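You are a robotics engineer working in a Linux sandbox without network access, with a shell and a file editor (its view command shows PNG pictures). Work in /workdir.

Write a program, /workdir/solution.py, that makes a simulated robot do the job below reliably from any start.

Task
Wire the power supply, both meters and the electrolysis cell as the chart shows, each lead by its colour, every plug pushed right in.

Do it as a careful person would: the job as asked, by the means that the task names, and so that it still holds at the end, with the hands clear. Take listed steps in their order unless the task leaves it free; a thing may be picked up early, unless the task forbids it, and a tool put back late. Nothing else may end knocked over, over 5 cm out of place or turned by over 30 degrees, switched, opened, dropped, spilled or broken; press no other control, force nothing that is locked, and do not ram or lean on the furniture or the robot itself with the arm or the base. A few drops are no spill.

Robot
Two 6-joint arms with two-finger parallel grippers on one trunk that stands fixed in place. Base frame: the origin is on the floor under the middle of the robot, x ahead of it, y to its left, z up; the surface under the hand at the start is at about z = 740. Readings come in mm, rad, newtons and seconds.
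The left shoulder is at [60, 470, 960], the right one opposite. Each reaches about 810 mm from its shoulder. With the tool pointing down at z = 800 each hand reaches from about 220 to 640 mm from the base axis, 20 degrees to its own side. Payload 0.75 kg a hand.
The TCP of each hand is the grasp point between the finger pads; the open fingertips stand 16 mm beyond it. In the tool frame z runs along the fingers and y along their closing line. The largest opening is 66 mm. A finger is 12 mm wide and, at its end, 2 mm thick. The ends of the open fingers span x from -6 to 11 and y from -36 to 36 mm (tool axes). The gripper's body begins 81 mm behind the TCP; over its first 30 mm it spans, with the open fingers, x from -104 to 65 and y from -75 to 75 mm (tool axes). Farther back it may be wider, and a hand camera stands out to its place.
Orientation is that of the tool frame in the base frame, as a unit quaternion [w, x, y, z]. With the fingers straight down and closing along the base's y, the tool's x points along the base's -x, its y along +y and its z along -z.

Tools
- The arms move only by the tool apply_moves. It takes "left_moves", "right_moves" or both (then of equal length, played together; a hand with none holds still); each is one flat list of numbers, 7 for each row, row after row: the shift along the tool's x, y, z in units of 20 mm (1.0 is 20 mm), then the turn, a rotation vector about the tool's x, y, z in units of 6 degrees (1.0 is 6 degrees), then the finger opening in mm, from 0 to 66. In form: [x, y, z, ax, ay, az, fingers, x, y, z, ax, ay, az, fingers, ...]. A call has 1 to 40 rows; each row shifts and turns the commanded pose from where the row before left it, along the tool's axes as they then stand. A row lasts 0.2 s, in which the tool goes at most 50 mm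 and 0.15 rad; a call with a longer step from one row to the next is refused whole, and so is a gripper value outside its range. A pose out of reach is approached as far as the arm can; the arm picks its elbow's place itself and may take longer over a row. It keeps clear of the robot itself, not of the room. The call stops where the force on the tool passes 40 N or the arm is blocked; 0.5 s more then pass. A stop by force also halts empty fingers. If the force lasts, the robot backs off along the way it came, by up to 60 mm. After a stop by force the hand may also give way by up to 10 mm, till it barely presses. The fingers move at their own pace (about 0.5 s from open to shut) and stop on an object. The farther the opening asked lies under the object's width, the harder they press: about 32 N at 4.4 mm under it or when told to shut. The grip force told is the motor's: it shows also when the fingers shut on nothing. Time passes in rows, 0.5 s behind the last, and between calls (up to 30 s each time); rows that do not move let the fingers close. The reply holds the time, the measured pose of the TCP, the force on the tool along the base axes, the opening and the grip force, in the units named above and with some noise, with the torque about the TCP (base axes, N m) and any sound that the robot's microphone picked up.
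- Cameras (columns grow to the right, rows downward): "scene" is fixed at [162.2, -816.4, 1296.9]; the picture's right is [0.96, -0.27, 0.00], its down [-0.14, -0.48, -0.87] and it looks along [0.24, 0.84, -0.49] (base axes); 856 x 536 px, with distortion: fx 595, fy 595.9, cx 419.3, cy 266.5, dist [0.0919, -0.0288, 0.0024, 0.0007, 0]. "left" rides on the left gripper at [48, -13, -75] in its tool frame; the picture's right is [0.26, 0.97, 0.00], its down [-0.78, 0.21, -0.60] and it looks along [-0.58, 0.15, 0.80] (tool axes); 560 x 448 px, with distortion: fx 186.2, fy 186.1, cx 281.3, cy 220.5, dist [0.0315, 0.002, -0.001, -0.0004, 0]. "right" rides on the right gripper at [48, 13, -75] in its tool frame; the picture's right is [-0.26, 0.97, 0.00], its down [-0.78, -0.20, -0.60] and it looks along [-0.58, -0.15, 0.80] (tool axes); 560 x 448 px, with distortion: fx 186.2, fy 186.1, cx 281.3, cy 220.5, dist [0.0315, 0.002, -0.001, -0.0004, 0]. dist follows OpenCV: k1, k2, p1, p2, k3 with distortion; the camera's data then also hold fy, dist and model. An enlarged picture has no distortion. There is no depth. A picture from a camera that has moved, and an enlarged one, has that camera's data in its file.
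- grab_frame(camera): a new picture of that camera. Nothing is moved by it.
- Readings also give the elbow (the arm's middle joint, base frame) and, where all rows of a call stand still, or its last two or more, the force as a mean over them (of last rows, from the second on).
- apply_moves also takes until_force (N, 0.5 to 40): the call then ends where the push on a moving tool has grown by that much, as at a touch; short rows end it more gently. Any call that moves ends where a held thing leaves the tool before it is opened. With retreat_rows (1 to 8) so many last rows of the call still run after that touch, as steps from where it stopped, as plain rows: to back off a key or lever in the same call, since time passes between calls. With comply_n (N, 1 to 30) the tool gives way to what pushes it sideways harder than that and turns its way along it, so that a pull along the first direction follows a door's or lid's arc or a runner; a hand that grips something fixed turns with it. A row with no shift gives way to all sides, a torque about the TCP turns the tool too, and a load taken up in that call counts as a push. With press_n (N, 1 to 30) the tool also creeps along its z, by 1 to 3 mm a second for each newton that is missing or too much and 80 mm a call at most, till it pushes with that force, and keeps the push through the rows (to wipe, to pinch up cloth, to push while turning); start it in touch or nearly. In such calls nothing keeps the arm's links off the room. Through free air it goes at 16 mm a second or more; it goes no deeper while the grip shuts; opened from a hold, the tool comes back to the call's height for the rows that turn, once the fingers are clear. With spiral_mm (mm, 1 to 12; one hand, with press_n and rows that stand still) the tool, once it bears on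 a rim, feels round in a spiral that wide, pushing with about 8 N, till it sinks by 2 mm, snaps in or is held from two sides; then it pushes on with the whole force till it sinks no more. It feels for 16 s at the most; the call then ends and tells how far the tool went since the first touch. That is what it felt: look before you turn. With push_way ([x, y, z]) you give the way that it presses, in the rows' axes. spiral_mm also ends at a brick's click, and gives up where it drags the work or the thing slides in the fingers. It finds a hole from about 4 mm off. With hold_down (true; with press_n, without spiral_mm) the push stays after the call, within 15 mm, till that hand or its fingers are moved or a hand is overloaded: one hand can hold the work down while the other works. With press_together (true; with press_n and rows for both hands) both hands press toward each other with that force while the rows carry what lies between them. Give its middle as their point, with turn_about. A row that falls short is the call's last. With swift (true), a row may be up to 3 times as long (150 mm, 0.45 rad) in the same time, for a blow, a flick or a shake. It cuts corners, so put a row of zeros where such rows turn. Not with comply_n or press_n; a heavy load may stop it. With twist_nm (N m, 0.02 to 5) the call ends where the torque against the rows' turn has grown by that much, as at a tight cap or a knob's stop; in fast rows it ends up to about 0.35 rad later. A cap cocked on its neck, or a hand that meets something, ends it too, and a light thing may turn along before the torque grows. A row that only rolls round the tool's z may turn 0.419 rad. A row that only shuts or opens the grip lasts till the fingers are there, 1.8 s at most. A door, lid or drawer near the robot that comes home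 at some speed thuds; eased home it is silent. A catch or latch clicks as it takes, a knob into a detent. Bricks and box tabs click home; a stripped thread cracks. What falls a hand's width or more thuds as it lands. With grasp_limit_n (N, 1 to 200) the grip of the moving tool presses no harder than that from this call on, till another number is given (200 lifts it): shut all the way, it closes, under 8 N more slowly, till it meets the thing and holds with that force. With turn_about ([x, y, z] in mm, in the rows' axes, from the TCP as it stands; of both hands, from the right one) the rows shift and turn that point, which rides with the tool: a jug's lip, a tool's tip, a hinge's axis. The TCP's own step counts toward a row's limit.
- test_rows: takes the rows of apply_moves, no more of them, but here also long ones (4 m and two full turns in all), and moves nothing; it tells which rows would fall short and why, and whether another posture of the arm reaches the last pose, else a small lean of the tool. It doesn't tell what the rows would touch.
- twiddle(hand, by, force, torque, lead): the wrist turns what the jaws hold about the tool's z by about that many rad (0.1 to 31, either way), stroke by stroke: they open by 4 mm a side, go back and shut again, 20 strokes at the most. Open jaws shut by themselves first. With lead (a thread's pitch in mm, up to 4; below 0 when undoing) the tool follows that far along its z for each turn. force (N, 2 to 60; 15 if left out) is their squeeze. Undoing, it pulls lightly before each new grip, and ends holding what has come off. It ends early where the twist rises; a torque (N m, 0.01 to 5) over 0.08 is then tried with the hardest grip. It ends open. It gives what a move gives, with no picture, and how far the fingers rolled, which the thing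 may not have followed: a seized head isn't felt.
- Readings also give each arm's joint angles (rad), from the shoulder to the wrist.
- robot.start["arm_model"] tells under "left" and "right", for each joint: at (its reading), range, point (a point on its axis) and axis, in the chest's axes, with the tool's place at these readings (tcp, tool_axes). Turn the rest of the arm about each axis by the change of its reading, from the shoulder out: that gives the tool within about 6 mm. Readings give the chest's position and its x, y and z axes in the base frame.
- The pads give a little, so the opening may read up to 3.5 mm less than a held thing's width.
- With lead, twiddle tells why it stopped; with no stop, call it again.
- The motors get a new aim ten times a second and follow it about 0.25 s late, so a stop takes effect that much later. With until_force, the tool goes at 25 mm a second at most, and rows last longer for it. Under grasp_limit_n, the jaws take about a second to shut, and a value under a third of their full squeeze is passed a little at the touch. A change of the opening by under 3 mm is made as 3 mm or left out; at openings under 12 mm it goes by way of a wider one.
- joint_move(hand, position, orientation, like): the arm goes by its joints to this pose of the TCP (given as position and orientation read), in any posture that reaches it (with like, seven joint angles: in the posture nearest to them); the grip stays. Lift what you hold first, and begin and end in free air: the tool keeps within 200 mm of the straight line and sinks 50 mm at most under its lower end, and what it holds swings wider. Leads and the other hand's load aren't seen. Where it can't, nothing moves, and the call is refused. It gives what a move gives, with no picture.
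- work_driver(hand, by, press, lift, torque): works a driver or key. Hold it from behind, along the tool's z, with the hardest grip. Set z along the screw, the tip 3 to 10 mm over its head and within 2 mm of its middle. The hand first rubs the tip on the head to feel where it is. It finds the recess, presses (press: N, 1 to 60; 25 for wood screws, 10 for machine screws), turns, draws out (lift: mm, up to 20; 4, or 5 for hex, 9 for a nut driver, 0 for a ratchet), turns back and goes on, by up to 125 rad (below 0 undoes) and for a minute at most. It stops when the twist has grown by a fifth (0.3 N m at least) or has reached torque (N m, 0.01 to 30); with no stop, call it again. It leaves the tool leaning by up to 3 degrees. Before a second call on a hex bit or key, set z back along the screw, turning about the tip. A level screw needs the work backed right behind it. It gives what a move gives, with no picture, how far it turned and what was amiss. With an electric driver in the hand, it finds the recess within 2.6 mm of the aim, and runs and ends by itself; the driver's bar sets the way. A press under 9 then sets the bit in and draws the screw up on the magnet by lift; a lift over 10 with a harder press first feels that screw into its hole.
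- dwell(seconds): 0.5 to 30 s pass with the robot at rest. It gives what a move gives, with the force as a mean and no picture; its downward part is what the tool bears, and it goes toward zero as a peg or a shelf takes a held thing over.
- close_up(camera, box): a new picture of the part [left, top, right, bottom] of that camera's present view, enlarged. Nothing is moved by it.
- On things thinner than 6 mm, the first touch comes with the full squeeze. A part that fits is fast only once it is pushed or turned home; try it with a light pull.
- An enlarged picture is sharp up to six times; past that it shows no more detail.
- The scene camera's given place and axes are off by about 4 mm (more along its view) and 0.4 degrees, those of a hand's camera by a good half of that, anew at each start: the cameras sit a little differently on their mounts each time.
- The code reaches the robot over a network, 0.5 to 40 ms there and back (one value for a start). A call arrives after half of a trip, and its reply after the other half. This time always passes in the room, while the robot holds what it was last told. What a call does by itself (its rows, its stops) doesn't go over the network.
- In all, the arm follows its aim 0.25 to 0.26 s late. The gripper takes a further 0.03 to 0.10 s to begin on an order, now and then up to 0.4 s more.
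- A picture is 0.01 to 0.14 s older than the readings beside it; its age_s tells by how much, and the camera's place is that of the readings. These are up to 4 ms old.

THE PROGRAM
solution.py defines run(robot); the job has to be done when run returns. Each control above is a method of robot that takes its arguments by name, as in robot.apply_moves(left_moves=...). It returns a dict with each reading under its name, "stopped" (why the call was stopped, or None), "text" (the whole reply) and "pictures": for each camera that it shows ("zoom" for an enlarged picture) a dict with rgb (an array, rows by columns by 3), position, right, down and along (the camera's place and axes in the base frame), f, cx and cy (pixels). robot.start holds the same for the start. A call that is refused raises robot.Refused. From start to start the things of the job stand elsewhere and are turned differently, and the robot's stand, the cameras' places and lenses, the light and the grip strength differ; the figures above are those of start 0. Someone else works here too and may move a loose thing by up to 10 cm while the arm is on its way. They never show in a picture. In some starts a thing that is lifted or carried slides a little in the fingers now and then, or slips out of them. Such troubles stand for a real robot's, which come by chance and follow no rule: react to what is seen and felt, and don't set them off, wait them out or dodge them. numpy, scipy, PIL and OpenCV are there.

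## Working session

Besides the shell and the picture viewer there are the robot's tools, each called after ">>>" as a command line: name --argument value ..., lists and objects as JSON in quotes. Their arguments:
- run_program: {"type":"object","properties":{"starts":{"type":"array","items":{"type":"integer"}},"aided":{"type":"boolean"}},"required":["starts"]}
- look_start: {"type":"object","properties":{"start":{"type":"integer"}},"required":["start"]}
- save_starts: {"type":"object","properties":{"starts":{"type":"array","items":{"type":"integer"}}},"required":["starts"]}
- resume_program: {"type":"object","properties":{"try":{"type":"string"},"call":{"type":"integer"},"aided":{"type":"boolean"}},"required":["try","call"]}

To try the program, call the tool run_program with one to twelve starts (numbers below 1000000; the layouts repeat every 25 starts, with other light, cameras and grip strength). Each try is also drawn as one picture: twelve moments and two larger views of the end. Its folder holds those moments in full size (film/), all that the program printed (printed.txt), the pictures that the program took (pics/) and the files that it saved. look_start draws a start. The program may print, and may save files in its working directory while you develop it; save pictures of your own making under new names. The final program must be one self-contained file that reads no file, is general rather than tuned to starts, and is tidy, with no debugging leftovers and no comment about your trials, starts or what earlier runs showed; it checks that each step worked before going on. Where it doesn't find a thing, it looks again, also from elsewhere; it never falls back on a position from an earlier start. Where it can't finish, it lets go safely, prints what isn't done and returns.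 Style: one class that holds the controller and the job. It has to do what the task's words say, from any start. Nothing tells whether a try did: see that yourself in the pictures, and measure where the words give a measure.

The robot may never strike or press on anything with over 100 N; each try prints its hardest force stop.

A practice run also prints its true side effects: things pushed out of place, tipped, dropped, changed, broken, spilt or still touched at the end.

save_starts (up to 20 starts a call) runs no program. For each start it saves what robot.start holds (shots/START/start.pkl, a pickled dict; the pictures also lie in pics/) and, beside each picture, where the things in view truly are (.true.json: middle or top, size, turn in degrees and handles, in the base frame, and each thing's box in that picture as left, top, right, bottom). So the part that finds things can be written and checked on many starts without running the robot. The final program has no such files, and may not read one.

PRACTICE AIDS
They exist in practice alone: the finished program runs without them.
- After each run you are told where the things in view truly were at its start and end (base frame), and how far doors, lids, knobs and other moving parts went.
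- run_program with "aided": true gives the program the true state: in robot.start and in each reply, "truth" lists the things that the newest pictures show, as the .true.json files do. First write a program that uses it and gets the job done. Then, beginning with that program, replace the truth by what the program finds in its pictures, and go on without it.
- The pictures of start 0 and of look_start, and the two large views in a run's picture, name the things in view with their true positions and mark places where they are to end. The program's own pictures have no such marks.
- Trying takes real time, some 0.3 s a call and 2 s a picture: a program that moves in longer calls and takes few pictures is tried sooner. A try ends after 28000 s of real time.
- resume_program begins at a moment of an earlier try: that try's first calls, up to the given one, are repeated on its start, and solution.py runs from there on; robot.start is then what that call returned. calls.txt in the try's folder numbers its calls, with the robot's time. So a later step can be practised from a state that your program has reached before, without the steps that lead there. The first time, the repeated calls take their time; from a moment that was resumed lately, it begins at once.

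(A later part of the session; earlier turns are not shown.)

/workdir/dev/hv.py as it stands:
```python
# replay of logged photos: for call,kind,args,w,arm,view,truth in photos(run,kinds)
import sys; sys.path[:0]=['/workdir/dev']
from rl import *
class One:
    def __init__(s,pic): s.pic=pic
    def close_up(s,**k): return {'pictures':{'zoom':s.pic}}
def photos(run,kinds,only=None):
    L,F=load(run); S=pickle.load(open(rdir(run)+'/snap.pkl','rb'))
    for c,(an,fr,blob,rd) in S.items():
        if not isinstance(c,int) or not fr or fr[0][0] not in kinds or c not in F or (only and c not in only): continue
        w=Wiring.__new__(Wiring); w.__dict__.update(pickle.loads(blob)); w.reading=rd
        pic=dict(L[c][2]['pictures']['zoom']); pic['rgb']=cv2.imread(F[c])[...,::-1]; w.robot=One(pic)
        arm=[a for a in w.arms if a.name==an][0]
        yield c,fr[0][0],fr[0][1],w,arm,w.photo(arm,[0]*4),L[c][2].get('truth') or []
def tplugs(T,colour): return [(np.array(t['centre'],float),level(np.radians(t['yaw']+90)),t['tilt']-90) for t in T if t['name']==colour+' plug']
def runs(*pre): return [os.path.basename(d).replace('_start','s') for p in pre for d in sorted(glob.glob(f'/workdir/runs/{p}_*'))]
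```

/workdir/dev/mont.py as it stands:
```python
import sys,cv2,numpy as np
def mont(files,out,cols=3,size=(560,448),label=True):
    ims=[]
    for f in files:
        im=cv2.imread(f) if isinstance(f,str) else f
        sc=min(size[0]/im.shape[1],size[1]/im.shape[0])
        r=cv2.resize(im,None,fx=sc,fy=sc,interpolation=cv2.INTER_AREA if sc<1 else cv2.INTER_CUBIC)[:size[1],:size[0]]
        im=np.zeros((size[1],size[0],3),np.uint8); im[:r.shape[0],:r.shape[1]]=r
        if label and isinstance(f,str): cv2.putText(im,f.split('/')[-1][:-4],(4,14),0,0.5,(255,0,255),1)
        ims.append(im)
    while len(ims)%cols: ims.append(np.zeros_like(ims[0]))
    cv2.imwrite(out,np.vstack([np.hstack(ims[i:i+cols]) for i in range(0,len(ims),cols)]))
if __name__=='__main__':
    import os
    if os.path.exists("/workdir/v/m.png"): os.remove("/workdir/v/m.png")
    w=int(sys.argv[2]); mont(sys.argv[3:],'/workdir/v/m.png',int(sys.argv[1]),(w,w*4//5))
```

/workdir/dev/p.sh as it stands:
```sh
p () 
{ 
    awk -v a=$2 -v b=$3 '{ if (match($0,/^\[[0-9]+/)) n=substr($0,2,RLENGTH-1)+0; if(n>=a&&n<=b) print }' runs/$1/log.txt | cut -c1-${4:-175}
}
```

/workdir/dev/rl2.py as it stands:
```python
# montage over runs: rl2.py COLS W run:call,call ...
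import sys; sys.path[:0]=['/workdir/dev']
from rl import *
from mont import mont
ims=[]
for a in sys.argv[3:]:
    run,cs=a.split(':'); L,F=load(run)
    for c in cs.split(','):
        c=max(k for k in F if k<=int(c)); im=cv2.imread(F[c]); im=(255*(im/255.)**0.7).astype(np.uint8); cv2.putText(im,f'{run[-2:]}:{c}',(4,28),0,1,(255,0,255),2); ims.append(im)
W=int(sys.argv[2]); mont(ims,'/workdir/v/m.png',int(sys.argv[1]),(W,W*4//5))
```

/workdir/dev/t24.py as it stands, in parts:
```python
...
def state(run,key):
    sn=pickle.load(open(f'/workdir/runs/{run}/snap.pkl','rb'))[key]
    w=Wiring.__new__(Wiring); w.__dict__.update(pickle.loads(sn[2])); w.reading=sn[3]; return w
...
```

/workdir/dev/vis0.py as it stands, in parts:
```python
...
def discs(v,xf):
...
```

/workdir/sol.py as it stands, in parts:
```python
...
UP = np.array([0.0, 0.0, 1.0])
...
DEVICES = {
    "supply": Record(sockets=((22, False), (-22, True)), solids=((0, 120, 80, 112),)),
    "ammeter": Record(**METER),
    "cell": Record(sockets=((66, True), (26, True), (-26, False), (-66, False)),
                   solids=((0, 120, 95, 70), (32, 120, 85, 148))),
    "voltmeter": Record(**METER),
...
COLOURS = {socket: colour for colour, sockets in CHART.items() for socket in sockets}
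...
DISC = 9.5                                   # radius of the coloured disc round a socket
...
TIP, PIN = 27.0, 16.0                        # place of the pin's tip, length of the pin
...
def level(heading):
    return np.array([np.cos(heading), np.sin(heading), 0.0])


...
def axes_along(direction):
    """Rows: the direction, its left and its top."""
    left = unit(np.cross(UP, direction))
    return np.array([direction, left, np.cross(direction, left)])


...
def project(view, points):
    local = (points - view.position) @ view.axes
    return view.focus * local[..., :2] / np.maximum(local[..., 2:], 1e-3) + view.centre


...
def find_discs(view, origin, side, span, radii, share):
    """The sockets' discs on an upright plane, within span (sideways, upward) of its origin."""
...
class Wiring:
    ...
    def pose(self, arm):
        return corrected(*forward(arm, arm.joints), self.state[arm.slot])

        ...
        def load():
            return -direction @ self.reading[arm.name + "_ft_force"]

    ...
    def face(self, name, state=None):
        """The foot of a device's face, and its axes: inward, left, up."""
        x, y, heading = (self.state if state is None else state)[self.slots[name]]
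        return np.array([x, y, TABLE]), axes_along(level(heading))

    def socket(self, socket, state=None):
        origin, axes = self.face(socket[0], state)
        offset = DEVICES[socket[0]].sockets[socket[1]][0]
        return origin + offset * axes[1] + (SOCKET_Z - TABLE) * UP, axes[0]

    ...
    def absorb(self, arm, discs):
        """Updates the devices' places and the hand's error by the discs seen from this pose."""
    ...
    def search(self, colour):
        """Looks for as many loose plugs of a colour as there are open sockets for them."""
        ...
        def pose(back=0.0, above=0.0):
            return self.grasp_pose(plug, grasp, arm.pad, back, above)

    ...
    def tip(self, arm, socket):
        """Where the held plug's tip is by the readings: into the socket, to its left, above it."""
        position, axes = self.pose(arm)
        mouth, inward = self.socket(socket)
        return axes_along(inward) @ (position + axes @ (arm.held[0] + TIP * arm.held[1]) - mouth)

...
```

```bash
cd /workdir/dev; cat > t37.py <<'EOF'
# near sightings: raw vs filtered tip error (est - true), saved to near.pkl
from hv import *
from multiprocessing import Pool
cv2.setNumThreads(1)
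NM={'supply':'power supply','cell':'electrolysis cell'}
def job(run):
    out=[]
    for c,k,a,w,arm,view,T in photos(run,['sight_sockets']):
        if len(a['sockets'])!=1 or arm.held is None or a['reach']>6 or a['reach']==6: continue
        so=a['sockets'][0]; col=COLOURS[so]; dv=[t for t in T if t['name']==NM.get(so[0],so[0])]; tp=tplugs(T,col)
        if not dv or not tp: continue
        h=np.radians(dv[0]['yaw']+90); ax=axes_along(level(h)); ts=np.r_[dv[0]['centre'][:2],775.]-60*ax[0]+DEVICES[so[0]].sockets[so[1]][0]*ax[1]
        t=min(tp,key=lambda t:np.linalg.norm(t[0]-ts)); tt=t[0]+27*t[1]+27*np.sin(np.radians(t[2]))*UP; true=ax@(tt-ts)
        if np.linalg.norm(true)>30: continue
        D=find_discs(view,w.socket(so)[0],w.face(so[0])[1][1],(a['reach'],)*2,(DISC,),0.2); D=[d for d in D if np.linalg.norm(d.place-d.centre)<a['reach']+6]
        if not D: continue
        d=max(D,key=lambda d:d.share); p,R=w.pose(arm); tip=p+R@(arm.held[0]+TIP*arm.held[1]); A=w.face(so[0])[1]
        raw=A@(tip-d.place); pre=w.tip(arm,so); w.absorb(arm,{so:d}); post=w.tip(arm,so)
        out.append((c,arm.name[0],so,d.share,raw-true,pre-true,post-true,100*w.state[arm.slot][9],t[2],np.linalg.norm(d.place-view.position),arm.held[0].copy(),a['reach']))
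    return run,out
if __name__=='__main__':
    O=Pool(2).map(job,runs(*sys.argv[1].split(','))); pickle.dump(O,open('near.pkl','wb'))
    for run,out in O:
        for n in 'lr':
            B=[o for o in out if o[1]==n and abs(o[8])<5]
            if B: print(run,n,len(B),'raw',np.median([o[4] for o in B],0),np.std([o[4] for o in B],0),'post',np.median([o[6] for o in B],0),np.std([o[6] for o in B],0),'scale %.1f..%.1f'%(B[0][7],B[-1][7]))
    for run,out in O:
        for o in out:
            if abs(o[6][0])>4.5 or np.abs(o[6][1:]).max()>2.2: print(run,*o[:3],'sh %.2f'%o[3],'raw',o[4],'pre',o[5],'post',o[6],'p',o[8])
EOF
python3 t37.py 025
```

```text
025s10 l 6 raw [-1.5  0.   0.3] [1.2 1.  0.5] post [-2.6 -0.1  0.8] [1.1 1.  0.4] scale -1.3..-1.7
025s10 r 12 raw [-0.7  0.6 -0.3] [1.6 0.8 0.9] post [-0.4  0.6 -0.4] [2.  0.8 1.1] scale 2.0..0.1
025s109 l 7 raw [ 0.4 -0.7 -0.7] [1.8 0.5 0.8] post [ 0.5 -0.7 -0.8] [2.1 0.5 1. ] scale 1.2..0.0
025s109 r 10 raw [ 0.2 -0.1 -0.4] [0.9 0.4 0.6] post [ 0.1 -0.2 -0.4] [1.1 0.4 0.7] scale 1.0..-0.2
025s123 l 8 raw [-1.1 -0.6  0.1] [1.3 0.5 0.7] post [-1.2 -0.6  0.1] [1.3 0.5 0.7] scale -0.0..-0.0
025s123 r 12 raw [-1.   0.8  0.1] [1.7 0.8 0.9] post [-0.8  0.8 -0. ] [1.8 0.8 1. ] scale 2.2..0.1
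025s129 l 7 raw [-0.9 -1.2 -0.4] [0.5 0.8 0.5] post [-0.5 -1.2 -0.3] [0.6 0.8 0.5] scale 0.8..0.1
025s129 r 13 raw [-1.3  0.8 -0.1] [1.5 1.1 2.3] post [-0.7  0.8 -0.1] [1.3 1.1 2.4] scale 1.0..0.2
025s16 l 12 raw [ 0.6  0.6 -1. ] [2.6 0.9 1.4] post [ 1.2  0.6 -1.2] [3.3 0.9 1.8] scale 0.9..-1.1
025s16 r 12 raw [-0.7  0.6  0.1] [1.3 0.4 0.7] post [-0.2  0.6 -0.1] [1.6 0.4 0.9] scale 2.0..0.7
025s23 l 10 raw [ 0.8  0.4 -0.7] [2.  1.  0.9] post [ 0.2  0.3 -0.6] [2.5 1.  1.2] scale 2.0..-0.2
025s23 r 12 raw [-1.8  0.5  0.5] [1.4 0.8 0.6] post [-2.4  0.5  0.7] [1.4 0.8 0.6] scale 0.1..-0.6
025s3 l 17 raw [-4.5 -0.7 -0.3] [7.  3.1 3.9] post [-5.1 -0.7  0.1] [7.  3.2 3.9] scale 0.7..-1.2
025s3 r 8 raw [ 0.   0.3 -0.3] [1.  0.3 0.8] post [ 0.2  0.2 -0.3] [1.7 0.3 1.2] scale 1.9..-0.3
025s7 l 7 raw [-1.3 -1.2  0.2] [1.2 1.6 1.1] post [-1.2 -1.2 -0.1] [2.  1.5 1.3] scale 1.1..-0.7
025s7 r 11 raw [-2.2  0.4  0.5] [1.8 0.5 0.6] post [-2.6  0.4  0.5] [1.4 0.5 0.4] scale 1.0..-1.3
025s10 72 r ('voltmeter', 0) sh 0.62 raw [ 2.3 -1.1 -2. ] pre [ 3.3 -1.1 -2.3] post [ 3.7 -1.3 -2.8] p 1
025s10 78 r ('voltmeter', 0) sh 0.53 raw [ 3.3 -0.9 -2.4] pre [ 4.3 -1.1 -2.4] post [ 4.4 -1.  -3. ] p 1
025s109 81 l ('supply', 0) sh 0.60 raw [ 2.9  0.3 -2.5] pre [ 4.1  0.4 -2.2] post [ 3.7  0.4 -3. ] p 1
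025s129 187 l ('ammeter', 1) sh 0.65 raw [-0.9 -2.3 -0.4] pre [-0.2 -2.5 -0.5] post [-0.1 -2.3 -0.7] p -1
025s129 640 r ('voltmeter', 1) sh 0.22 raw [-5.  -2.6 -8.2] pre [-5.1 -5.1 -8.6] post [-3.4 -2.7 -9. ] p 0
025s16 365 l ('ammeter', 1) sh 0.64 raw [ 4.1  1.2 -2. ] pre [ 5.2  1.2 -1.9] post [ 5.   1.3 -2.4] p 1
025s16 370 l ('ammeter', 1) sh 0.43 raw [ 4.4  0.7 -2.1] pre [ 4.8  0.7 -2.1] post [ 4.8  0.7 -2.3] p 1
025s16 388 l ('ammeter', 1) sh 0.56 raw [ 2.2  1.6 -2.4] pre [ 4.4  2.5 -3.3] post [ 4.   1.9 -3.3] p 4
025s16 393 l ('ammeter', 1) sh 0.42 raw [ 3.4  0.6 -3.4] pre [ 4.1  0.6 -3.4] post [ 4.   0.7 -3.7] p 4
025s16 408 l ('ammeter', 1) sh 0.50 raw [ 3.7  1.4 -2.8] pre [ 5.1  0.9 -4. ] post [ 5.1  1.5 -3.5] p 3
025s16 413 l ('ammeter', 1) sh 0.47 raw [ 3.9  0.7 -3. ] pre [ 4.9  0.5 -3.3] post [ 4.8  0.8 -3.4] p 3
025s23 69 l ('ammeter', 0) sh 0.58 raw [ 5.2  1.7 -2.4] pre [ 6.1  1.7 -2.2] post [ 6.3  1.8 -2.9] p 1
025s23 74 l ('ammeter', 0) sh 0.49 raw [ 5.8  1.6 -2.9] pre [ 6.4  1.5 -3. ] post [ 6.7  1.7 -3.3] p 1
025s23 683 r ('cell', 3) sh 0.58 raw [-3.1  2.2  0.8] pre [-3.3  1.9  0.9] post [-3.4  2.3  1. ] p 1
025s3 131 r ('voltmeter', 1) sh 0.69 raw [ 0.8  0.4 -1. ] pre [ 3.2  0.1 -2.2] post [ 3.   0.1 -2.3] p 1
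025s3 136 r ('voltmeter', 1) sh 0.60 raw [ 1.9  0.3 -2.3] pre [ 3.1 -0.1 -2.8] post [ 3.3  0.2 -3.1] p 1
025s3 319 l ('supply', 0) sh 0.62 raw [-17.4  -4.6  11. ] pre [-18.3  -5.4  11.7] post [-17.9  -4.6  11.1] p -3
025s3 325 l ('supply', 0) sh 0.71 raw [-15.6  -4.7   6.9] pre [-16.1  -6.2   8.3] post [-16.2  -4.9   7. ] p 1
025s3 337 l ('supply', 0) sh 0.56 raw [-15.6  -9.2   7.6] pre [-15.8  -8.4   7.2] post [-15.8  -9.2   7.6] p 0
025s3 342 l ('supply', 0) sh 0.62 raw [-14.3  -8.    7.2] pre [-14.2  -9.7   7.9] post [-14.6  -8.2   7.2] p -1
025s3 354 l ('supply', 0) sh 0.61 raw [-17.8  -6.9   7.4] pre [-17.9  -6.4   6.9] post [-17.9  -6.8   7.3] p 2
025s3 360 l ('supply', 0) sh 0.64 raw [-16.1  -5.    2.8] pre [-15.9  -6.6   3.8] post [-16.4  -5.1   2.8] p 7
025s3 431 l ('supply', 0) sh 0.43 raw [-5.1 -1.9 -0.7] pre [-5.3 -1.8 -0.8] post [-5.3 -1.9 -0.7] p -1
025s3 436 l ('supply', 0) sh 0.29 raw [-5.7 -0.7 -0.5] pre [-5.7 -1.4 -0.8] post [-5.7 -0.7 -0.5] p -1
025s3 598 l ('ammeter', 0) sh 0.43 raw [-4.5 -1.3  0. ] pre [-4.8 -1.6 -0.2] post [-5.1 -1.3  0.2] p 0
025s3 603 l ('ammeter', 0) sh 0.40 raw [-5.4 -0.7  1.8] pre [-5.6 -0.9  1.7] post [-5.8 -0.7  1.9] p -1
025s7 134 l ('ammeter', 0) sh 0.21 raw [-2.  -5.2 -2.4] pre [-1.9 -1.2  0.5] post [-1.  -4.9 -2.5] p 1
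025s7 139 l ('ammeter', 0) sh 0.25 raw [-1.2 -0.3  0.2] pre [-1.2 -4.8 -2.7] post [ 3.2 -0.2 -2.4] p 1
025s7 433 r ('cell', 2) sh 0.53 raw [-6.2  1.1  1.1] pre [-6.5  1.3  0.7] post [-5.7  1.1  0.9] p 3
025s7 438 r ('cell', 2) sh 0.46 raw [-6.3  1.3  1.5] pre [-6.1  1.   0.9] post [-5.6  1.2  1.1] p 3
025s7 690 r ('voltmeter', 0) sh 0.68 raw [-3.  -1.7 -2.6] pre [-2.5 -1.9 -3.3] post [-3.7 -1.6 -2.3] p 12
025s7 696 r ('voltmeter', 0) sh 0.25 raw [-3.7  2.8 -7.5] pre [-3.8 -1.  -2.4] post [-3.5  2.7 -7.2] p 12
```

```bash
cd /workdir; cat > dev/t38.py <<'EOF'
# per light push: est tip, true tip
import sys,re,glob,numpy as np
sys.path.insert(0,'/workdir'); from sol import DEVICES
np.set_printoptions(precision=1,suppress=True)
R=[]
for f in sorted(sum([glob.glob(f'/workdir/runs/{r}_*/log.txt') for r in sys.argv[1].split(',')],[])):
    L=open(f).read().split('\n'); k=0
    for i,l in enumerate(L):
        m=re.search(r'\] take (\w)',l)
        if m: arm=m[1]; k=0
        m=re.search(r"\[(\d+) .*push light\('(\w+)', (\d)\) calls (\d+)",l)
        if not m: continue
        k+=1; a=re.search(r'tip \[(.*?)\] h(\S+) F.*?true \[(.*?)\] h(\S+) p(\S+) true \[(.*?)\] (\S+)',L[i-2] if 'true' in L[i-2] else L[i-1])
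        if not a: continue
        est=np.array(a[1].split(),float); c=np.array(a[3].split(', '),float); h,p,dh=np.radians([float(a[4]),float(a[5]),float(a[7])]); o=np.array(a[6].split(),float)
        d=c+27*np.array([np.cos(h),np.sin(h),np.sin(p)])-np.r_[o,775]; t=np.array([d[0]*np.cos(dh)+d[1]*np.sin(dh),-d[0]*np.sin(dh)+d[1]*np.cos(dh)-DEVICES[m[2]].sockets[int(m[3])][0],d[2]])
        e=re.search(r'enter .*tip \[(.*?)\]',L[i+2]); R.append((k,t[0],est[0],bool(e)))
        if len(sys.argv)>2 or t[0]<7 or not e: print(f.split('/')[-2],m[1],arm,m[2][:4],m[3],'aim',k,'est',est,'true',t,'ACCEPT' if e else 'reject')
R=np.array(R); print('aim counts',np.bincount(R[:,0].astype(int))); I=R[R[:,1]>3]; print('in:',len(I),'true depth',np.percentile(I[:,1],[0,10,50,90,100]),'est',np.percentile(I[:,2],[0,10,50,90,100]))
EOF
python3 dev/t38.py 025; . dev/p.sh; p 025_start10 312 326;  p 025_start10 341 350; p 025_start10 413 420
```

```text
025_start10 87 r volt 0 aim 1 est [ 7.4  1.5 -0.5] true [0.6 0.5 2. ] ACCEPT
025_start109 93 l supp 0 aim 1 est [ 6.2  0.7 -2.5] true [ 2.2 -0.2  1. ] ACCEPT
025_start109 729 r cell 3 aim 1 est [-5.1  2.8 -1.5] true [ 0.  -1.   6.5] reject
025_start109 747 r cell 3 aim 2 est [ 9.2  4.4 -0. ] true [-0.  -7.5 11.6] reject
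025_start109 768 r cell 3 aim 3 est [20.9  5.2 -1.7] true [ -0.  -18.6  12.1] reject
025_start109 790 r cell 3 aim 4 est [15.7 -6.8  3.8] true [ -7.  -35.   15.1] reject
025_start109 808 r cell 3 aim 5 est [11.6  8.1 -1.1] true [  0.  -20.   17.9] reject
025_start129 647 r volt 1 aim 1 est [-1.1  3.1 -1.2] true [-0.2  6.1  8. ] ACCEPT
025_start16 93 r volt 1 aim 1 est [ 26.4 -13.6  -0.7] true [ 9.7  0.  -0.4] reject
025_start16 381 l amme 1 aim 1 est [16.7  5.8 -5.2] true [6.  0.1 0.3] reject
025_start16 403 l amme 1 aim 2 est [ 4.8 -1.6  0. ] true [-0.  -2.1  3.4] reject
025_start16 423 l amme 1 aim 3 est [ 5.  -1.  -1.3] true [-0.  -2.5  2.4] ACCEPT
025_start23 83 l amme 0 aim 1 est [ 7.4 -0.4 -0.3] true [ 0.  -1.   3.5] ACCEPT
025_start3 332 l supp 0 aim 1 est [-14.3  -5.1  -3.2] true [ -0.1   3.8 -11. ] reject
025_start3 349 l supp 0 aim 2 est [-14.4  -1.6  -2.6] true [-0.5  7.2 -8.5] reject
025_start3 367 l supp 0 aim 3 est [-15.   -1.9  -3.7] true [ 0.5  5.3 -6.7] reject
025_start7 149 l amme 0 aim 1 est [ 2.   0.2 -1. ] true [6.  1.  0.6] ACCEPT
025_start7 704 r volt 0 aim 1 est [ 5.1 -1.6 -2.4] true [-0.  -0.6  3.7] ACCEPT
aim counts [ 0 84  4  3  1  1]
in: 78 true depth [ 6.   9.  11.  11.6 12.4] est [ 2.   7.3 10.8 15.3 26.4]
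[312 447s] sight_sockets [('cel', 3, 0.44)] moved [ 0.1 -0.2 -0.1] hand [-0.   0.2 -0. ] now [ 539.1 -103.5   -0.1] true [ 536. -103.] 0
[313 448s] play tip [9.4 0.3 0.6] h-1.1 F [-7.5, -2.1, 6.2] w 10.6 true [520.0, -169.0, 775.0] h-1 p0 true [ 536. -103.] 0
[314 450s] play tip [10.   0.7 -0.2] h-0.4 F [-11.1, -2.8, 7.2] w 10.6 true [521.0, -169.0, 775.0] h0 p0 true [ 536. -103.] 0
[315 452s] play tip [10.3  0.6 -0.4] h0.1 F [-13.8, -5.2, 6.6] w 10.6 true [521.0, -170.0, 775.0] h0 p1 true [ 536. -103.] 0
[316 452s] play tip [10.2  0.7 -0.4] h-0.1 F [-4.9, -2.9, 3.2] w 10.6 true [521.0, -170.0, 775.0] h0 p1 true [ 536. -103.] 0
[316 452s] push light('cell', 3) calls 4 snapped False
[317 452s] sight_sockets [('cel', 3, 0.4)] moved [-0.2  0.2 -0. ] hand [-0.  -0.   0.1] now [ 538.9 -103.3   -0.1] true [ 536. -103.] 0
[317 452s] enter blue ('cell', 3) roll 0 tip [10.4  0.5 -0.3]
[318 454s] play tip [10.5  0.3 -0.4] h-0.7 F [-15.5, -5.6, 7.0] w 10.6 true [521.0, -169.0, 775.0] h0 p1 true [ 536. -103.] 0
[319 456s] play tip [12.1  0.3 -0.3] h-0.2 F [-11.5, -2.3, 7.0] w 10.6 true [522.0, -170.0, 774.0] h0 p1 true [ 536. -103.] 0
[320 457s] play tip [12.2  0.2 -0.3] h0.1 F [-17.4, -4.4, 5.0] w 10.6 true [522.0, -170.0, 775.0] h0 p1 true [ 536. -103.] 0
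[321 459s] play tip [12.4  0.1 -0.3] h-0.1 F [-18.0, -4.7, 6.6] w 10.6 true [523.0, -170.0, 774.0] h0 p1 true [ 536. -103.] 0
[322 460s] play tip [12.5  0.1 -0.4] h0.1 F [-21.6, -7.3, 9.6] w 10.6 true [523.0, -170.0, 774.0] h0 p1 true [ 536. -103.] 0
[323 462s] play tip [12.5 -0.  -0.3] h-0.1 F [-19.9, -5.3, 8.0] w 10.6 true [523.0, -170.0, 774.0] h0 p1 true [ 536. -103.] 0
[324 464s] play tip [13.  -0.1 -0.3] h0.2 F [-24.3, -5.1, 8.3] w 10.6 true [523.0, -170.0, 775.0] h1 p1 true [ 536. -103.] 0
[325 465s] play tip [13.  -0.1 -0.3] h0.3 F [-24.7, -7.2, 7.0] w 10.6 true [523.0, -170.0, 775.0] h1 p1 true [ 536. -103.] 0
[326 466s] play tip [12.3  0.5 -0.2] h-0.0 F [-4.9, -2.9, 4.0] w 10.6 true [522.0, -170.0, 775.0] h0 p1 true [ 536. -103.] 0
[326 466s] push ('cell', 3) calls 9 snapped False
[341 484s] set_grip {'grasp_limit_n': 200} pad [ 518.2 -166.   774.3] F [-3.5, -1.9, 2.4] w 10.7 29.9
[341 484s] retake right ('cell', 3)
[342 485s] play tip [13.8 -0.2 -0.1] h-1.6 F [-9.7, -1.9, 2.2] w 10.7 true [522.0, -169.0, 775.0] h0 p0 true [ 536. -103.] 0
[343 487s] play tip [14.  -0.1 -0.1] h-1.2 F [-12.1, -3.7, 2.1] w 10.6 true [522.0, -169.0, 775.0] h0 p0 true [ 536. -103.] 0
[344 488s] play tip [14.3 -0.2 -0.2] h-1.6 F [-11.3, -0.6, 4.4] w 10.6 true [522.0, -169.0, 775.0] h-1 p0 true [ 536. -103.] 0
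[345 490s] play tip [14.5 -0.2 -0.2] h-1.2 F [-16.3, -4.2, 3.6] w 10.6 true [523.0, -169.0, 775.0] h0 p0 true [ 536. -103.] 0
[346 491s] play tip [14.7 -0.2 -0.2] h-1.3 F [-17.1, -2.2, 2.7] w 10.6 true [523.0, -169.0, 775.0] h-1 p0 true [ 536. -103.] 0
[347 493s] play tip [14.9 -0.2 -0.6] h-1.3 F [-18.2, -4.6, 7.8] w 10.6 true [523.0, -169.0, 775.0] h-1 p0 true [ 536. -103.] 0
[348 494s] play tip [15.1 -0.2 -0.5] h-1.1 F [-22.3, -4.1, 7.0] w 10.6 true [523.0, -169.0, 775.0] h-1 p0 true [ 536. -103.] 0
[349 496s] play tip [15.4 -0.2 -0.6] h-0.8 F [-22.5, -3.1, 7.0] w 10.6 true [523.0, -169.0, 775.0] h0 p0 true [ 536. -103.] 0
[350 497s] play tip [14.9  0.5 -0.8] h-1.0 F [-1.1, 0.7, 5.2] w 10.6 true [523.0, -169.0, 775.0] h-1 p0 true [ 536. -103.] 0
[350 497s] push ('cell', 3) calls 9 snapped False
[413 577s] set_grip {'grasp_limit_n': 200} pad [ 518.1 -166.1  774.7] F [-3.9, -3.4, 2.9] w 10.7 29.1
[413 577s] retake right ('cell', 3)
[414 579s] play tip [12.8 -0.2 -0.1] h-0.8 F [-10.9, -4.1, 2.3] w 10.7 true [522.0, -169.0, 775.0] h0 p-1 true [ 536. -103.] 0
[415 580s] play tip [12.8 -0.2 -0.3] h-0.6 F [-12.1, -3.7, 4.8] w 10.7 true [522.0, -169.0, 776.0] h0 p-1 true [ 536. -103.] 0
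[416 582s] play tip [13.5 -0.3 -0.3] h-0.4 F [-13.0, -1.4, 4.8] w 10.7 true [523.0, -170.0, 775.0] h1 p-1 true [ 536. -103.] 0
[417 584s] play tip [13.7 -0.4 -0.3] h-0.3 F [-17.4, -4.5, 5.3] w 10.7 true [523.0, -170.0, 775.0] h1 p-1 true [ 536. -103.] 0
   TEXT 418 ['heard: snap']
[418 585s] play tip [15.7 -0.5 -0.3] h-0.0 F [-16.1, -4.4, 2.3] w 10.7 true [525.0, -170.0, 775.0] h1 p-1 true [ 536. -103.] 0
[419 586s] play tip [15.5 -0.1 -0.2] h-0.0 F [-3.2, -3.2, 0.6] w 10.7 true [525.0, -170.0, 776.0] h1 p-1 true [ 536. -103.] 0
[419 586s] push ('cell', 3) calls 6 snapped True
[420 588s] play tip [15.5  0.   0.1] h-0.2 F [-2.5, -2.9, -0.1] w 23.8 true [525.0, -170.0, 775.0] h1 p0 true [ 536. -103.] 0
```

```bash
cd /workdir; . dev/p.sh; p 025_start16 80 110 150 | cut -d' ' -f1,3- ; cd dev; python3 rl2.py 4 400 025s109:716,722,734,921 025s129:530,581,635,263 025s7:188,241,134,696 025s123:305 025s3:313,318,319
```

```text
[80 play tip [-0.6  0.   0.6] h-5.0 F [-4.2, -1.6, 1.4] w 10.4 true [442.0, -365.0, 778.0] h-5 p0 true [ 474.3 -343.7] -6
[81 play tip [2.2 0.3 1.4] h-5.0 F [-4.1, -1.2, 1.7] w 10.4 true [445.0, -365.0, 779.0] h-5 p0 true [ 474.3 -343.7] -6
[82 play tip [2.3 0.6 0.5] h-4.8 F [-7.1, -1.9, 0.3] w 10.4 true [445.0, -365.0, 778.0] h-5 p-1 true [ 474.3 -343.7] -6
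[83 play tip [ 2.9  0.2 -0.7] h-4.7 F [-7.1, -1.4, 0.5] w 10.4 true [446.0, -365.0, 777.0] h-5 p-1 true [ 474.3 -343.7] -6
[84 play tip [ 2.9  0.1 -0.5] h-4.6 F [-5.5, -1.0, -0.8] w 10.4 true [446.0, -365.0, 777.0] h-5 p-1 true [ 474.3 -343.7] -6
[85 sight_sockets [('vol', 1, 0.44)] moved [-0.5  0.1  0. ] hand [ 0.1 -0.1 -0.2] now [ 467.9 -338.5   -5.7] true [ 474.3 -343.7] -6
[86 play tip [ 7.5 -4.8  0.4] h-6.7 F [-1.8, -0.5, 0.7] w 10.4 true [449.0, -370.0, 777.0] h-7 p-3 true [ 476.1 -348.9] -3
[87 play tip [11.  -5.7  0.2] h-1.6 F [-4.3, -0.1, 0.1] w 10.4 true [452.0, -373.0, 777.0] h-2 p-4 true [ 476.1 -348.9] -3
[88 play tip [12.2 -5.5  0. ] h-1.6 F [-7.9, -0.3, 4.0] w 10.4 true [454.0, -373.0, 777.0] h-2 p-3 true [ 476.1 -348.9] -3
[89 play tip [16.2 -8.6  0.2] h-3.5 F [-9.7, -2.5, 3.2] w 10.4 true [457.0, -376.0, 776.0] h-4 p-3 true [ 477. -353.] -1
[90 play tip [ 22.3 -11.8  -0.1] h-0.2 F [-4.2, -1.9, -0.8] w 10.4 true [463.0, -380.0, 776.0] h0 p-2 true [ 480. -357.] 1
[91 play tip [ 26.4 -13.7  -0.3] h1.6 F [-4.9, -1.0, -1.2] w 10.4 true [467.0, -383.0, 776.0] h1 p-3 true [ 483.1 -359.1] 3
[92 play tip [ 26.4 -13.6  -0.7] h1.0 F [-9.8, -1.5, 3.3] w 10.4 true [467.0, -383.0, 776.0] h1 p-3 true [ 483.1 -359.1] 3
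[93 play tip [ 26.3 -13.5  -0.7] h1.0 F [1.3, 0.4, 0.5] w 10.4 true [467.0, -383.0, 776.0] h1 p-2 true [ 483.1 -359.1] 3
[93 push light('voltmeter', 1) calls 8 snapped False
[94 sight_sockets NONE [('voltmeter', 1)] moved [0. 0. 0.] hand [0. 0. 0.] now [ 481.1 -339.8   -5.7] true [ 483.1 -359.1] 3
[95 play tip [-6.7 -2.3  1. ] h-6.4 F [8.6, 2.6, -6.3] w 10.4 true [449.0, -368.0, 777.0] h-6 p-4 true [ 470.3 -346.7] -6
[96 play tip [-19.5  -2.3   0.2] h-6.4 F [-10.0, -2.8, 3.9] w 10.4 true [436.0, -366.0, 777.0] h-6 p-4 true [ 457.6 -343.6] -8
[97 sight_held [ 432.8 -361.5  773.7] h-6.4 p-2.6 true [436.0, -366.0, 777.0] h-6 p-4 change [-0.2 -0.3  1.9] [0. 2. 0.] pad [1.7 0.7 9.4]
[98 play tip [-19.6  -1.1  -1.7] h-6.0 F [-10.4, -1.7, 2.1] w 10.6 true [435.0, -365.0, 777.0] h-6 p-4 true [ 456.6 -343.6] -8
[99 sight_held [ 432.4 -360.4  773.4] h-6.3 p-2.1 true [435.0, -365.0, 777.0] h-6 p-4 change [-0.1 -0.3  0.3] [0.1 1.2 0.3] pad [1.7 0.7 9.4]
[100 sight_sockets NONE [('voltmeter', 1)] moved [0. 0. 0.] hand [0. 0. 0.] now [ 481.1 -339.8   -5.7] true [ 456.6 -343.6] -8
[101 play tip [-16.2  -2.9  -1.9] h-6.5 F [-7.5, -2.9, -1.4] w 10.6 true [438.0, -367.0, 777.0] h-6 p-4 true [ 459.4 -344.7] -7
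[102 play tip [-14.2  -1.9  -1. ] h-6.6 F [-8.1, -2.8, -1.4] w 10.6 true [440.0, -366.0, 778.0] h-6 p-4 true [ 461.4 -344.7] -7
[103 play tip [-12.1  -1.3  -0.3] h-6.5 F [-8.4, -1.9, -1.4] w 10.6 true [442.0, -366.0, 779.0] h-6 p-4 true [ 463.4 -343.7] -7
[104 play tip [-8.9 -0.1  1. ] h-6.6 F [-8.8, -3.1, -1.4] w 10.6 true [446.0, -365.0, 780.0] h-6 p-5 true [ 467.4 -343.7] -7
[105 play tip [-6.5 -0.9  1.7] h-6.6 F [-7.7, -2.8, -0.9] w 10.6 true [448.0, -365.0, 781.0] h-6 p-5 true [ 469.4 -343.7] -7
[106 play tip [-4.8 -0.2  1.4] h-6.6 F [-8.4, -2.9, -1.1] w 10.6 true [450.0, -365.0, 780.0] h-6 p-5 true [ 471.4 -342.7] -7
[107 sight_sockets NONE [('voltmeter', 1)] moved [0. 0. 0.] hand [0. 0. 0.] now [ 481.1 -339.8   -5.7] true [ 471.4 -342.7] -7
[108 play tip [-2.1  0.4  1.7] h-6.6 F [-8.2, -3.3, -1.6] w 10.6 true [452.0, -365.0, 781.0] h-6 p-5 true [ 473.3 -343.7] -6
[109 play tip [-0.   0.   2.7] h-6.3 F [-9.1, -2.2, -1.1] w 10.6 true [455.0, -365.0, 782.0] h-6 p-5 true [ 475.3 -343.7] -6
[110 play tip [0.9 0.  2.9] h-6.3 F [-9.0, -2.5, 0.2] w 10.6 true [455.0, -365.0, 782.0] h-6 p-5 true [ 476.3 -343.7] -6
```

View /workdir/v/m.png

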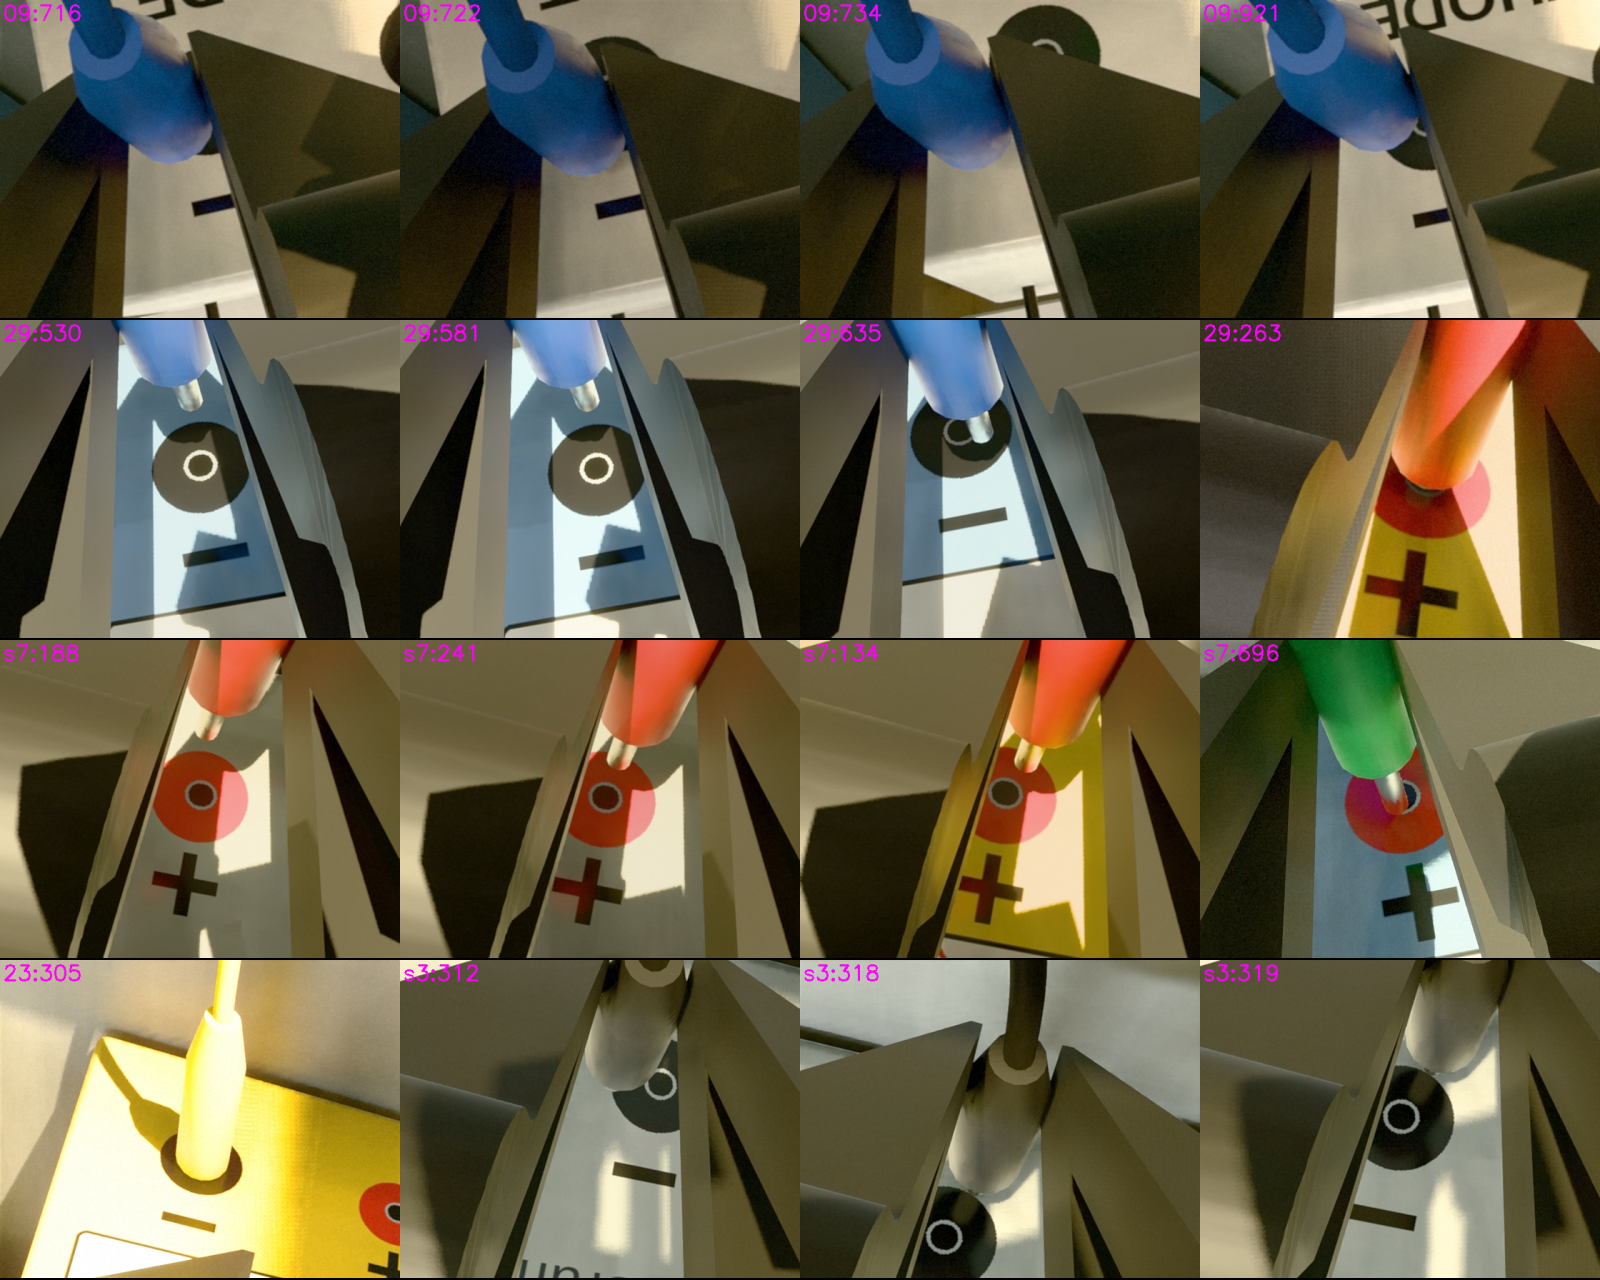

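```bash
cd /workdir/dev; cat > t39.py <<'EOF'
# near disc benchmark over runs: result vs truth-derived expectation (consistency with later sightings not needed): cache views
from hv import *
C=[]
for run in runs('024','025'):
    n=0
    for c,k,a,w,arm,view,T in photos(run,['sight_sockets']):
        if len(a['sockets'])!=1: continue
        n+=1
        sunny=run in('024s7','025s7','024s16','025s16','025s109','025s123','024s129','025s129')
        if n>(60 if sunny else 14): continue
        so=a['sockets'][0]; v=Record(**vars(view)); v.rgb=v.rgb.astype(np.float16); v.log=None; v.mount=None
        C.append(dict(run=run,c=c,view=v,mouth=w.socket(so)[0],side=w.face(so[0])[1][1],reach=a['reach']))
pickle.dump(C,open('discs.pkl','wb')); print(len(C))
EOF
python3 t39.py; cat > t40.py <<'EOF'
from hv import *
from multiprocessing import Pool
cv2.setNumThreads(1)
C=pickle.load(open('/workdir/dev/discs.pkl','rb'))
def prep(x):
    v=Record(**vars(x['view'])); v.rgb=v.rgb.astype(np.float32); v.log=np.log(v.rgb+10); return v
def job(i):
    x=C[i]; v=prep(x); D=[d for d in find_discs(v,x['mouth'],x['side'],(x['reach'],)*2,(DISC,),0.2) if np.linalg.norm(d.place-d.centre)<x['reach']+6]
    if not D: return None
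    d=max(D,key=lambda d:d.share); return d.share,d.centre,d.place
def show(I,R):
    ims=[]
    for i in I:
        x=C[i]; v=prep(x); im=np.ascontiguousarray((255*(v.rgb[...,::-1]/255)**.7).astype(np.uint8)); r=R[i]
        if r:
            an=np.arange(24)*np.pi/12
            for u in project(v,r[2]+DISC*(np.outer(np.cos(an),x['side'])+np.outer(np.sin(an),UP))): cv2.circle(im,tuple(u.astype(int)),2,(255,0,255),-1)
        px=project(v,x['mouth']); W=int(22*v.focus[0]/np.linalg.norm(x['mouth']-v.position)); im=cv2.resize(cv2.getRectSubPix(im,(2*W,2*W),tuple(map(float,px))),(190,190))
        cv2.putText(im,f"{i} {x['run'][2:]}:{x['c']} {r[0] if r else 0:.2f}",(2,14),0,.45,(0,255,255),1); ims.append(im)
    while len(ims)%8: ims.append(ims[0]*0)
    cv2.imwrite('/workdir/v/m.png',np.vstack([np.hstack(ims[i:i+8]) for i in range(0,len(ims),8)]))
if __name__=='__main__':
    R=Pool(2).map(job,range(len(C))); S=np.array([r[0] if r else 0 for r in R])
    print(len(R),'none',(S==0).sum(),'<.3',(S<.3).sum(),'median',np.median(S))
    if sys.argv[1]=='base': pickle.dump(R,open('discs0.pkl','wb'))
    else:
        B=pickle.load(open('discs0.pkl','rb')); D=np.array([r[2]-b[2] for r,b in zip(R,B) if r and b and b[0]>.45]); np.set_printoptions(precision=2); print('vs base',np.median(D,0),np.percentile(np.abs(D),90,axis=0),np.abs(D).max(0))
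    show(np.argsort(S)[:32],R)
EOF
time python3 t40.py base
```

```text
576
576 none 22 <.3 39 median 0.5
real	0m13.504s
user	0m18.625s
sys	0m4.285s
```

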